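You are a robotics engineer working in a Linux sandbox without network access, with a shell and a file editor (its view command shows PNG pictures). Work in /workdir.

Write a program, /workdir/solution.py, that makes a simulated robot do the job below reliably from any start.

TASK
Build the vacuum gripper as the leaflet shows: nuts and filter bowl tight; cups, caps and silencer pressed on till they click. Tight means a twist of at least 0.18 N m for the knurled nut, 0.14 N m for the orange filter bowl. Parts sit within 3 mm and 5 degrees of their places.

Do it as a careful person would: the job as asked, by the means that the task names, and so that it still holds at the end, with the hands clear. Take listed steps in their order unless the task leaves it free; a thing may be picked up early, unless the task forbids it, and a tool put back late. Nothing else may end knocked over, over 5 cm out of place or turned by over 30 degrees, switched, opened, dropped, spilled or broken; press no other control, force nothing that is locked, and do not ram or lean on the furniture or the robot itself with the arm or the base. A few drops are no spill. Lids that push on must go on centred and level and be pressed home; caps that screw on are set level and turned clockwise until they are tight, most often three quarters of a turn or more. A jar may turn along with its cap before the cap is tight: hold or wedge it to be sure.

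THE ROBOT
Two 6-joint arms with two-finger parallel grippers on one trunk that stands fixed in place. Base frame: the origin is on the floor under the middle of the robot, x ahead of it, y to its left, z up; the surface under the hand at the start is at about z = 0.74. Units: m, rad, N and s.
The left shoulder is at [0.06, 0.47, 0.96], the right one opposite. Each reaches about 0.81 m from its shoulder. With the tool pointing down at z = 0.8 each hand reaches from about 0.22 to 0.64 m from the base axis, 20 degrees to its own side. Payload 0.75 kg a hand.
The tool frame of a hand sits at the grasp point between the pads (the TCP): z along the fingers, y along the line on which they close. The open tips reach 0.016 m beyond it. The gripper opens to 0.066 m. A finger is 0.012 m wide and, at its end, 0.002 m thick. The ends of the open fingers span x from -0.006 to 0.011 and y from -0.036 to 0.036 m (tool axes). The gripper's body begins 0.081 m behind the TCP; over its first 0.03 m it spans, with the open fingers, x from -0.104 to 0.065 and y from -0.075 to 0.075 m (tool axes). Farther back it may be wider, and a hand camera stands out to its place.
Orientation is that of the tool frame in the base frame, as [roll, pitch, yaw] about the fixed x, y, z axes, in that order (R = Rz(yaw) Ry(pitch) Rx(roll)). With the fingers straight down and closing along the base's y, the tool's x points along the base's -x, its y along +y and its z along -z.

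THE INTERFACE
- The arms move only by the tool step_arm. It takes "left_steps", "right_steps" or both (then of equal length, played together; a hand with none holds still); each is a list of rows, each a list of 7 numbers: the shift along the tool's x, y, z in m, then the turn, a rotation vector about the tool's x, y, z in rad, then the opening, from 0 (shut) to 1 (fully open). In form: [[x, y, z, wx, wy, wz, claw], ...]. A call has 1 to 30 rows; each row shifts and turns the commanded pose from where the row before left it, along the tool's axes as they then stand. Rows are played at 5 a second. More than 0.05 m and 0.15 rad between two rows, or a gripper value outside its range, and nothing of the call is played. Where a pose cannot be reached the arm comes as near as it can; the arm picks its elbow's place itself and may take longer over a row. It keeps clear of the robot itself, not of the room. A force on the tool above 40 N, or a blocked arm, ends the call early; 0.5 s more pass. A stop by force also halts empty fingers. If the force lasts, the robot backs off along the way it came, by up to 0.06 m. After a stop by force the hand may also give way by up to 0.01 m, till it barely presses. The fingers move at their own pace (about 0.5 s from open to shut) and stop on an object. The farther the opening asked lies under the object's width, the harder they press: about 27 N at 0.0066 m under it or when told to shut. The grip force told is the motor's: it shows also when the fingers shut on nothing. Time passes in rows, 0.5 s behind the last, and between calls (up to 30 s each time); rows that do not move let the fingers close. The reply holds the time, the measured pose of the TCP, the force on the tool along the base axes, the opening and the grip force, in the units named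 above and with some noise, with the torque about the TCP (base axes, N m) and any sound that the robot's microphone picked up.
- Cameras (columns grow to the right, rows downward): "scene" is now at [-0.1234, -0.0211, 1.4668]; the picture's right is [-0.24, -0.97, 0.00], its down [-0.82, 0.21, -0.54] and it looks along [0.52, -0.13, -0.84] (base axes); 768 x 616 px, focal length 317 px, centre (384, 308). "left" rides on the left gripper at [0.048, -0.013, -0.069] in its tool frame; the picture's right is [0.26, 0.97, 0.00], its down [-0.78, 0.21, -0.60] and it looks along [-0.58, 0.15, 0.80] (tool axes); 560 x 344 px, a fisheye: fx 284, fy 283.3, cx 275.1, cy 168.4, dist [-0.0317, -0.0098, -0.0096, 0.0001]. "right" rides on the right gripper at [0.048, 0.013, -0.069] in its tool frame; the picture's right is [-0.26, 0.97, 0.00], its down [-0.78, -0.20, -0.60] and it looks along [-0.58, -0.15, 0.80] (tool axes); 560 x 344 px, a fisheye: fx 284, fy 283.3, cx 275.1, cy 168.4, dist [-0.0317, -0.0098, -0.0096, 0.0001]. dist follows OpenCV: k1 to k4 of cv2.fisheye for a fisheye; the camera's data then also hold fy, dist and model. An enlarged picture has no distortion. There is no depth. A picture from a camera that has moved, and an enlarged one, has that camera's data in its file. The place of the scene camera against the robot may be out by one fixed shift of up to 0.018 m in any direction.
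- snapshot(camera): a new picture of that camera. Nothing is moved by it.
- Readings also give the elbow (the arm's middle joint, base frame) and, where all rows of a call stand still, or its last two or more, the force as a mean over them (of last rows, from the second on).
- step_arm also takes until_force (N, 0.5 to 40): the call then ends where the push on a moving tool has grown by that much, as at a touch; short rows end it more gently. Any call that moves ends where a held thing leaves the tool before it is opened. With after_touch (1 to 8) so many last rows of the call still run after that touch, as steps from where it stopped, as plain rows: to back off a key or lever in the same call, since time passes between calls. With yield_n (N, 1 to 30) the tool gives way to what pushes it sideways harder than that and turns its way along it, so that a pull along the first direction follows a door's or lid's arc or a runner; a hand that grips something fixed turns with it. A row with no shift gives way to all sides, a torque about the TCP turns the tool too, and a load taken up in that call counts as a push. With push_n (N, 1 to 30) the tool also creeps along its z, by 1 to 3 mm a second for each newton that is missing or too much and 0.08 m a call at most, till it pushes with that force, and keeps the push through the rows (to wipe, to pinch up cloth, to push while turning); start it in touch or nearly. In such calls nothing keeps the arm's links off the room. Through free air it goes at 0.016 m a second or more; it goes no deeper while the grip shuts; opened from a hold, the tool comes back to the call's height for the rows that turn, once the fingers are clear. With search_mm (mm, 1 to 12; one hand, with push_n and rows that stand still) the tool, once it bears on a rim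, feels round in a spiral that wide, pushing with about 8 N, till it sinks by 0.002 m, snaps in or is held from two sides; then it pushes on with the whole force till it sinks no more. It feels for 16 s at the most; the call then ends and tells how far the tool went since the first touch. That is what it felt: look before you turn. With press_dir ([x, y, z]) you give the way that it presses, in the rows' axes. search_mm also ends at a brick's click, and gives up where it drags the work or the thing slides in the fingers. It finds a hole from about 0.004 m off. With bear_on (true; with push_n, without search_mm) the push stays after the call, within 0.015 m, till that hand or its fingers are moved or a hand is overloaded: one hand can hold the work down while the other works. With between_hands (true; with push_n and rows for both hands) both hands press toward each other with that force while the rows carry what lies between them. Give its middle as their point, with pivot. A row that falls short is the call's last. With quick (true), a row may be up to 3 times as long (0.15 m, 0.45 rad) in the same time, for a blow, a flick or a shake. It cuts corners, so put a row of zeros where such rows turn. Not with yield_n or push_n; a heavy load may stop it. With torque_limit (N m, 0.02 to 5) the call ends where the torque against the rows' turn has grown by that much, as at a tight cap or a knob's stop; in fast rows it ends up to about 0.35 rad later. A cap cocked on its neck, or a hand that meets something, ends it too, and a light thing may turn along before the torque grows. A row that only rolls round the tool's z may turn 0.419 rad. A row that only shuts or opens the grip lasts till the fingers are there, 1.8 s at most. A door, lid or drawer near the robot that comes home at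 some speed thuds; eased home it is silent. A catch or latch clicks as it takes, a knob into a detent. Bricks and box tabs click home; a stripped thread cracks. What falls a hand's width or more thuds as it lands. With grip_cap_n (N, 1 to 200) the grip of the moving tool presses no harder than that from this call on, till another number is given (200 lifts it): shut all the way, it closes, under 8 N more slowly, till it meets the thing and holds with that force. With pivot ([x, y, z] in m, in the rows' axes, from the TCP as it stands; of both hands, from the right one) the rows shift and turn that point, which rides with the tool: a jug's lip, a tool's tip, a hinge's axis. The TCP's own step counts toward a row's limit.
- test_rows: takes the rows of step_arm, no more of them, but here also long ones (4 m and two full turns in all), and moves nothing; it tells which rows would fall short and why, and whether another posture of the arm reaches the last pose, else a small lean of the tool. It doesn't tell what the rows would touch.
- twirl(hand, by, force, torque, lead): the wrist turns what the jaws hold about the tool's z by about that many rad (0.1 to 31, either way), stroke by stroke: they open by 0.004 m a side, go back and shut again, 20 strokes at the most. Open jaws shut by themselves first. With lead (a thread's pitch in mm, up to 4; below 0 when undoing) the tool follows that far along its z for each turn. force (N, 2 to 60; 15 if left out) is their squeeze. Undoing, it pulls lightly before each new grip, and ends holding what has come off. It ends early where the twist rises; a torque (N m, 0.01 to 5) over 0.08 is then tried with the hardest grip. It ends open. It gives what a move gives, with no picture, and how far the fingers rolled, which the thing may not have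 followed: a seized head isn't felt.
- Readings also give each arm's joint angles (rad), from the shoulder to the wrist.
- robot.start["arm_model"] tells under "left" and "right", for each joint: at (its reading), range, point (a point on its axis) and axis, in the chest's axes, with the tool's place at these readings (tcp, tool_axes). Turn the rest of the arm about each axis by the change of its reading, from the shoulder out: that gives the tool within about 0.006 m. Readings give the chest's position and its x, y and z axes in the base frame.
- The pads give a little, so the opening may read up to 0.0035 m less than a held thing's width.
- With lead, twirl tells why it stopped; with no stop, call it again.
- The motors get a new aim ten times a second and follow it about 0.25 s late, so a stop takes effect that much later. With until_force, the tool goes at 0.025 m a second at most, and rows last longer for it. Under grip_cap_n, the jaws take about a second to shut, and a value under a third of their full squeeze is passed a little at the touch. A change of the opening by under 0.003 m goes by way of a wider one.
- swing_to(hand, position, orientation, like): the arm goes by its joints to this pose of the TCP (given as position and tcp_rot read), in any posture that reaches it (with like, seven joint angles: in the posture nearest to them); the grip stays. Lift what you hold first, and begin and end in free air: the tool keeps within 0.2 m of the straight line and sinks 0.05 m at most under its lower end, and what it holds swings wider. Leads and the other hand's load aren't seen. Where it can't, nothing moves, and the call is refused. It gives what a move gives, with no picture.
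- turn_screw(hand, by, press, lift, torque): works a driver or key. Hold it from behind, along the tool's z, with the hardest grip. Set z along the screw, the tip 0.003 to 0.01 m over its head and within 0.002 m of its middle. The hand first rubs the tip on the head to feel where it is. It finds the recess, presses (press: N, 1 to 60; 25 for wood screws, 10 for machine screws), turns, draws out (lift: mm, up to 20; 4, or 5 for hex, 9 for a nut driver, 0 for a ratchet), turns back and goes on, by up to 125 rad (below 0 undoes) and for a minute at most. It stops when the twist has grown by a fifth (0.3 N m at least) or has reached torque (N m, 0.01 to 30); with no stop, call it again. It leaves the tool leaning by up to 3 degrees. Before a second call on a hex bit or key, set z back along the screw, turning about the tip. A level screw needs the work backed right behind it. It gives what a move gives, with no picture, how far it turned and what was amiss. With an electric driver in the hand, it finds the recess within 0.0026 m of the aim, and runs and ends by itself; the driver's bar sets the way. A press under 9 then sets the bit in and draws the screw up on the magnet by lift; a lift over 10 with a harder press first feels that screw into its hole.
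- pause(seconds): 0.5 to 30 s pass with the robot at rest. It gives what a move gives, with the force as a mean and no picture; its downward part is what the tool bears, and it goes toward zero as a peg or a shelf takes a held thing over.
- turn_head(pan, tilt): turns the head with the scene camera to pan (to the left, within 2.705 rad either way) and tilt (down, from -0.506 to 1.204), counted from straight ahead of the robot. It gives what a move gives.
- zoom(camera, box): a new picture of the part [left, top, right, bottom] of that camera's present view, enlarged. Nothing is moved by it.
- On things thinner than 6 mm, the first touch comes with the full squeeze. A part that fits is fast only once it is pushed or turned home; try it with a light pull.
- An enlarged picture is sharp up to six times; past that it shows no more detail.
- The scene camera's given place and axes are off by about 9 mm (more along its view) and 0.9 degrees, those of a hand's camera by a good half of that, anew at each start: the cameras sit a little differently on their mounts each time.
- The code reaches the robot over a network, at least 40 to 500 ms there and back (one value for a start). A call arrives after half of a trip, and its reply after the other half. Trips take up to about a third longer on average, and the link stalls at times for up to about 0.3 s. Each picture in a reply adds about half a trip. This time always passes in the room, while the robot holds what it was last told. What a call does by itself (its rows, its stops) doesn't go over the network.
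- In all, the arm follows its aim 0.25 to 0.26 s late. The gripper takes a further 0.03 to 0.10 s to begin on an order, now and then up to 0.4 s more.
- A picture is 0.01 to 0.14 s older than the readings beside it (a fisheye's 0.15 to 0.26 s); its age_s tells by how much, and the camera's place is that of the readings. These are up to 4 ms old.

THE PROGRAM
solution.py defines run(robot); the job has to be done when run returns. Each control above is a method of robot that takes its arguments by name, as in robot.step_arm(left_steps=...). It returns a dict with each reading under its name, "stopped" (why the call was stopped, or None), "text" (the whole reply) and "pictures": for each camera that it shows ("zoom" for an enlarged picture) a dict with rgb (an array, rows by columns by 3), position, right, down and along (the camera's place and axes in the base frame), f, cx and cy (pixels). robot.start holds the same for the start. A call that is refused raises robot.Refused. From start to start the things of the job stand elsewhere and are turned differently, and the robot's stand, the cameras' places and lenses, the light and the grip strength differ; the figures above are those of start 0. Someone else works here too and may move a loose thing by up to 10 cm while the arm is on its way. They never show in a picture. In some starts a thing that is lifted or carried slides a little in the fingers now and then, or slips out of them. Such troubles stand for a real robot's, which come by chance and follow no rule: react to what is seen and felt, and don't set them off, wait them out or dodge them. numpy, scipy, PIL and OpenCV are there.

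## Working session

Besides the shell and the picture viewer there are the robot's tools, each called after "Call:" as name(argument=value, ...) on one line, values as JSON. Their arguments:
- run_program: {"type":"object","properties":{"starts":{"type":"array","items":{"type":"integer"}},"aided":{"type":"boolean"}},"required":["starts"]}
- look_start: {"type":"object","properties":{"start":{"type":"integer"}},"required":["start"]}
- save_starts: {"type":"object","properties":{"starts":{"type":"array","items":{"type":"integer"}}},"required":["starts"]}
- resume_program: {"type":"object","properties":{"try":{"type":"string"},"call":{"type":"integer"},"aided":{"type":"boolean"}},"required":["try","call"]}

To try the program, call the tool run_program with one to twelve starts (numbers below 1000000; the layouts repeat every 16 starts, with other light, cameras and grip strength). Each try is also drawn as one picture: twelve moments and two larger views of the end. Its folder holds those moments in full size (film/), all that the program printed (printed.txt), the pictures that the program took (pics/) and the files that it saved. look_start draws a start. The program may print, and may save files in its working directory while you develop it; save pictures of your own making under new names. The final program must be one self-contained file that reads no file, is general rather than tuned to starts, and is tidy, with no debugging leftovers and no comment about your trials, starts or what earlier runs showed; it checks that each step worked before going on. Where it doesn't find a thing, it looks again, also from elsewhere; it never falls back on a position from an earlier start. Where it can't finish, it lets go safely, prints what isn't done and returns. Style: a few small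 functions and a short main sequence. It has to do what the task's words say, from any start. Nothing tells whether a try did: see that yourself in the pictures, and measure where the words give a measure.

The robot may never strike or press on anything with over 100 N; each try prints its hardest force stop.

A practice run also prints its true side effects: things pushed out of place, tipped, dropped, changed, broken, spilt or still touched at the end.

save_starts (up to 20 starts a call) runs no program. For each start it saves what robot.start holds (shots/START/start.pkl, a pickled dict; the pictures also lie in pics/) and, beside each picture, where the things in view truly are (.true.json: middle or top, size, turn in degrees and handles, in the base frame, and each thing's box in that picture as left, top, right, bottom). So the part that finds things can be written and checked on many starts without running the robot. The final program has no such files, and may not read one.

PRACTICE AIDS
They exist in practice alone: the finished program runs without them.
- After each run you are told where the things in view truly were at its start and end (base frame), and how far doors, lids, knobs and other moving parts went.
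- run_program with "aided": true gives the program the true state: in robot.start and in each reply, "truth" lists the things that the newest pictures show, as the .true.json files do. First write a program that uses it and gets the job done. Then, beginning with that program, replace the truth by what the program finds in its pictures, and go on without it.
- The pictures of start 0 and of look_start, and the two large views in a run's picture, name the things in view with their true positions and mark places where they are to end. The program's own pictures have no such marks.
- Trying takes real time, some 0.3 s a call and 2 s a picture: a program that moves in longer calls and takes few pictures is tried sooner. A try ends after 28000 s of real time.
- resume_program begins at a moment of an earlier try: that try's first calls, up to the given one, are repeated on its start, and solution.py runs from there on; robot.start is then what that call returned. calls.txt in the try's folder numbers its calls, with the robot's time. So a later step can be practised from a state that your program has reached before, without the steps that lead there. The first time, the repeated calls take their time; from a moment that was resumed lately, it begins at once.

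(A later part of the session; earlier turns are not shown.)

```bash
cd /workdir && python3 dev/ends.py /tmp/x.png runs/045_start*; cmp solution.py bak/dev042/built.py && echo same; grep -n "open(\|/workdir\|pickle\|truth\|aided\|^import\|^from" solution.py; grep -n -i "start [0-9]\|trial\|earlier run\|debug" solution.py; grep -n -i "click\|torque\|twist" solution.py | cut -c1-170; sed -n '/^def run/,$p' solution.py
```

```text
same
6:import contextlib
7:import copy
8:import itertools
10:import cv2
11:import numpy as np
12:from scipy.spatial import ConvexHull
13:from scipy.spatial.transform import Rotation
279:    def __init__(self, name, solid, seats, hold, heights, colour, clicks=False, twist=0.0, either_way=False):
283:        self.colour, self.clicks, self.twist, self.either_way = np.array(colour), clicks, twist, either_way
290:            [FILTER], 23, (26, 9, 4.7, 0.2), [(0.18, 0.7), (-1.3, -0.4), (-0.7, 2)], twist=0.14)
294:           STUDS, 8.5, (40, 40, 25, 16), [(-0.15, 0.16), (-0.8, -0.1), (-0.7, 2)], twist=0.18)
296:           NIPPLES, 10, (13, 13, 4, 4), [(0.7, 3), (-0.25, 0.3), (-2, 2)], clicks=True)
299:                [EXHAUST], 26, (10.5, 10.5, 1.5, 1.5), [(0.2, 0.38), (-0.6, -0.33), (-1.3, -0.15)], clicks=True)
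302:           STUDS, 24, (40, 40, 30, 30), [(-0.2, 0.2), (0.05, 0.5), (-4, -0.7)], clicks=True)
558:        self.force, self.torque = reply[self.side + "_contact_force"], reply[self.side + "_ft_torque"]
586:    def clicked(self):
699:        """Creep straight down to the pose, till a click, or till something holds the hand `push` above where it is sent.
703:        while left > 0.0007 and left - level < push + 0.005 * (self.force[2] < 7) and not self.clicked:
751:        self.kind, self.pose, self.slack, self.fast = kind, pose, kind.thread, not kind.twist
795:    def enter(self, part, clicked=False):
800:            down = clicked if kind.clicks else -play < height < kind.thread + play
801:            if down and np.hypot(*aside) < 0.003 + 0.005 * clicked and part.pose[2, 2] > 0.99 - 0.02 * clicked:
1464:        if arm.clicked or -arm.miss(hand)[2] < kind.rim - 0.0025 or kind is BOWL and rub(arm, hand, kind.rim - 0.0025):
1473:    if kind.clicks:
1478:    if not arm.clicked:
1480:    bench.enter(part, arm.clicked)
1486:    """Grip, turn along the arc, let go and return. Gives the wrist's torque after each piece of the turn, which ends
1491:    torques = []
1494:        torques.append(arm.torque[2])
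1495:        if torques[-1] > limit:
1501:    return np.array(torques)
1514:    """Turn step by step till the part has borne its twist in four grips, or twice that twist in two. A stroke with open
1520:        twists = stroke(arm, kind, arc, pieces, friction + 2 * kind.twist) - friction
1521:        part.slack -= PITCH / 12 * len(twists) / pieces
1523:            firm += np.clip(twists.max() // kind.twist, 0, 2)
def run_down(arm, part, arc):
    """Turn the part down its thread in long strokes, to just short of home."""
    straddle(arm, shifted(arc[0], UP * np.clip(part.slack - 0.002, 0, 0.006)))
    while (count := min(len(arc) - 1, int((part.slack - 0.0003) / LEAD))) > 2:
        raised = shifted(arc[:count + 1], UP * np.clip(part.slack - 0.002, 0, 0.006))
        part.slack -= count * LEAD
        stroke(arm, part.kind, raised)


def tighten(arm, part, start):
    """Turn step by step till the part has borne its twist in four grips, or twice that twist in two. A stroke with open
    fingers tells the friction in the joints. The bowl comes tight at once, so its steps are small."""
    kind, pieces, firm = part.kind, 12 if part.kind is BOWL else 4, 0
    arc = part.pose @ frame(about(2, np.linspace(0, -np.pi / 6, pieces + 1))) @ inv(part.pose) @ start
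    friction = stroke(arm, kind, arc, pieces, opening=arm.opening).mean()
    for _ in range(24):
        twists = stroke(arm, kind, arc, pieces, friction + 2 * kind.twist) - friction
        part.slack -= PITCH / 12 * len(twists) / pieces
        if part.slack < 0.00015:
            firm += np.clip(twists.max() // kind.twist, 0, 2)
        if firm >= 4:
            return
    raise Trouble(f"the {kind.name} does not come tight")


def screw_on(bench, part):
    kind, (arm, arc) = part.kind, turning_arc(bench, part)
    give_way_to(bench, arm)
    arm.opening, arm.sounds = kind.width + TURNING_ROOM, ""
    arm.travel(arm.raised(arc[0], arc[0][2, 3] + 0.05))
    seen = look_at_seat(bench, arm, kind, part.pose)
    if seen.pose[2, 2] < 0:
        bench.fitted.remove(part)
        bench.loose.append(seen)
        return put_aside(bench, seen)
    height = seen.pose[2, 3] - part.pose[2, 3]
    if abs(height - part.slack) > 0.0012:
        part.slack = height - 0.001
    run_down(arm, part, arc)
    tighten(arm, part, arc[0])
    arm.lift(0.045)
    if look_at_seat(bench, arm, kind, part.pose).pose[2, 3] - part.pose[2, 3] > 0.002:
        raise Trouble(f"the {kind.name} has stuck short of home")
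    part.fast = True


# ---------------------------------------------------------------- the job


def fit_all(bench, kind):
    """Fit all parts of one kind, the far row first so that the hand need not reach over finished ones."""
    while True:
        for part in [part for part in bench.fitted if not part.fast]:
            screw_on(bench, part)
        seats, parts = bench.empty_seats(kind), [part for part in bench.loose if part.kind is kind]
        if not seats:
            return
        if not parts:
            raise Trouble(f"no {kind.name} is to be seen")
        row = [seat for seat in seats if (inv(seats[0]) @ seat)[1, 3] > -0.03]
        put_on(bench, *fetch(bench, parts, row))


def put_down_anyhow(bench, arm):
    kind = arm.load.kind
    for tilt, heading, spot in itertools.product((0, np.pi / 2, np.pi), TURNS[::6], free_spots(bench, kind)):
        with contextlib.suppress(Trouble):
            if arm.load and arm.holds(kind):
                set_down(bench, arm, resting(kind, tilt, heading, spot))


def stand_back(bench):
    """Put down whatever is held, and take both arms out of the way."""
    for arm in bench.arms:
        if arm.load:
            put_down_anyhow(bench, arm)
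        arm.load = None
        arm.grip(max(arm.opening, arm.width + 0.008))
        arm.park()


def undone(bench):
    return ([f"{kind.name} not fitted" for kind in KINDS for _ in bench.empty_seats(kind)]
            + [f"{part.kind.name} not tight" for part in bench.fitted if not part.fast])


def build(bench):
    """Work through the leaflet; after any trouble, and at the end, stand back and see how things are."""
    least, fruitless = np.inf, 0
    while fruitless < 7:
        try:
            stand_back(bench)
            take_stock(bench)
            if not undone(bench):
                return
            clear_the_way(bench)
            for kind in KINDS:
                fit_all(bench, kind)
        except (Trouble, bench.robot.Refused) as trouble:
            print(f"Looking again, because {trouble}.")
            bench.snags.append(bench.tried)
        left = len(undone(bench)) + sum(len(bench.empty_seats(kind)) for kind in KINDS)
        least, fruitless = min(least, left), 0 if left < least else fruitless + 1


def run(robot):
    bench = Bench(robot)
    try:
        for arm in bench.arms:
            find_fingers(arm)
        find_bench(bench)
        calibrate(bench)
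        build(bench)
    except (Trouble, robot.Refused) as trouble:
        print(f"Giving up, because {trouble}.")
    with contextlib.suppress(Trouble, robot.Refused):
        stand_back(bench)
    left = undone(bench) if bench.plate is not None else ["everything"]
    print("Not done: " + ", ".join(left) + "." if left else "The vacuum gripper is built.")
```

View /tmp/x.png

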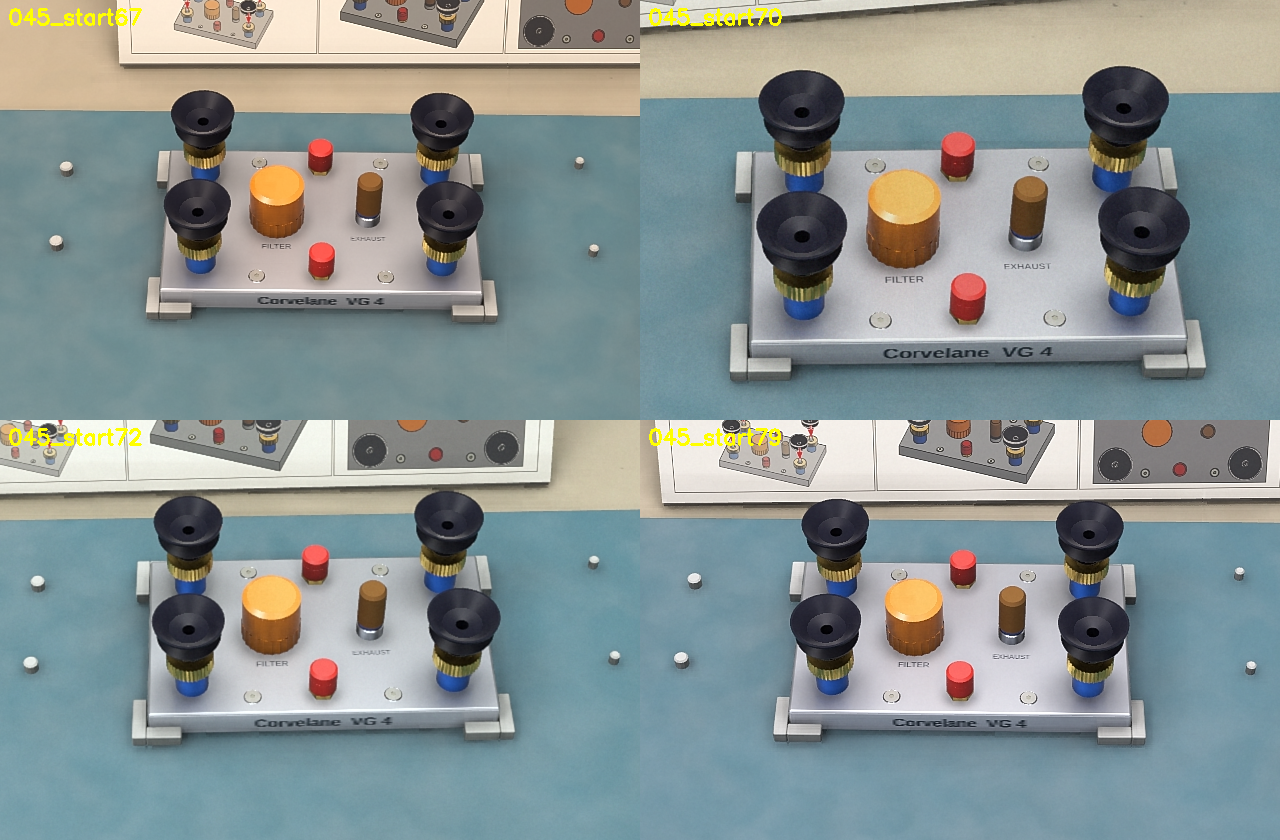

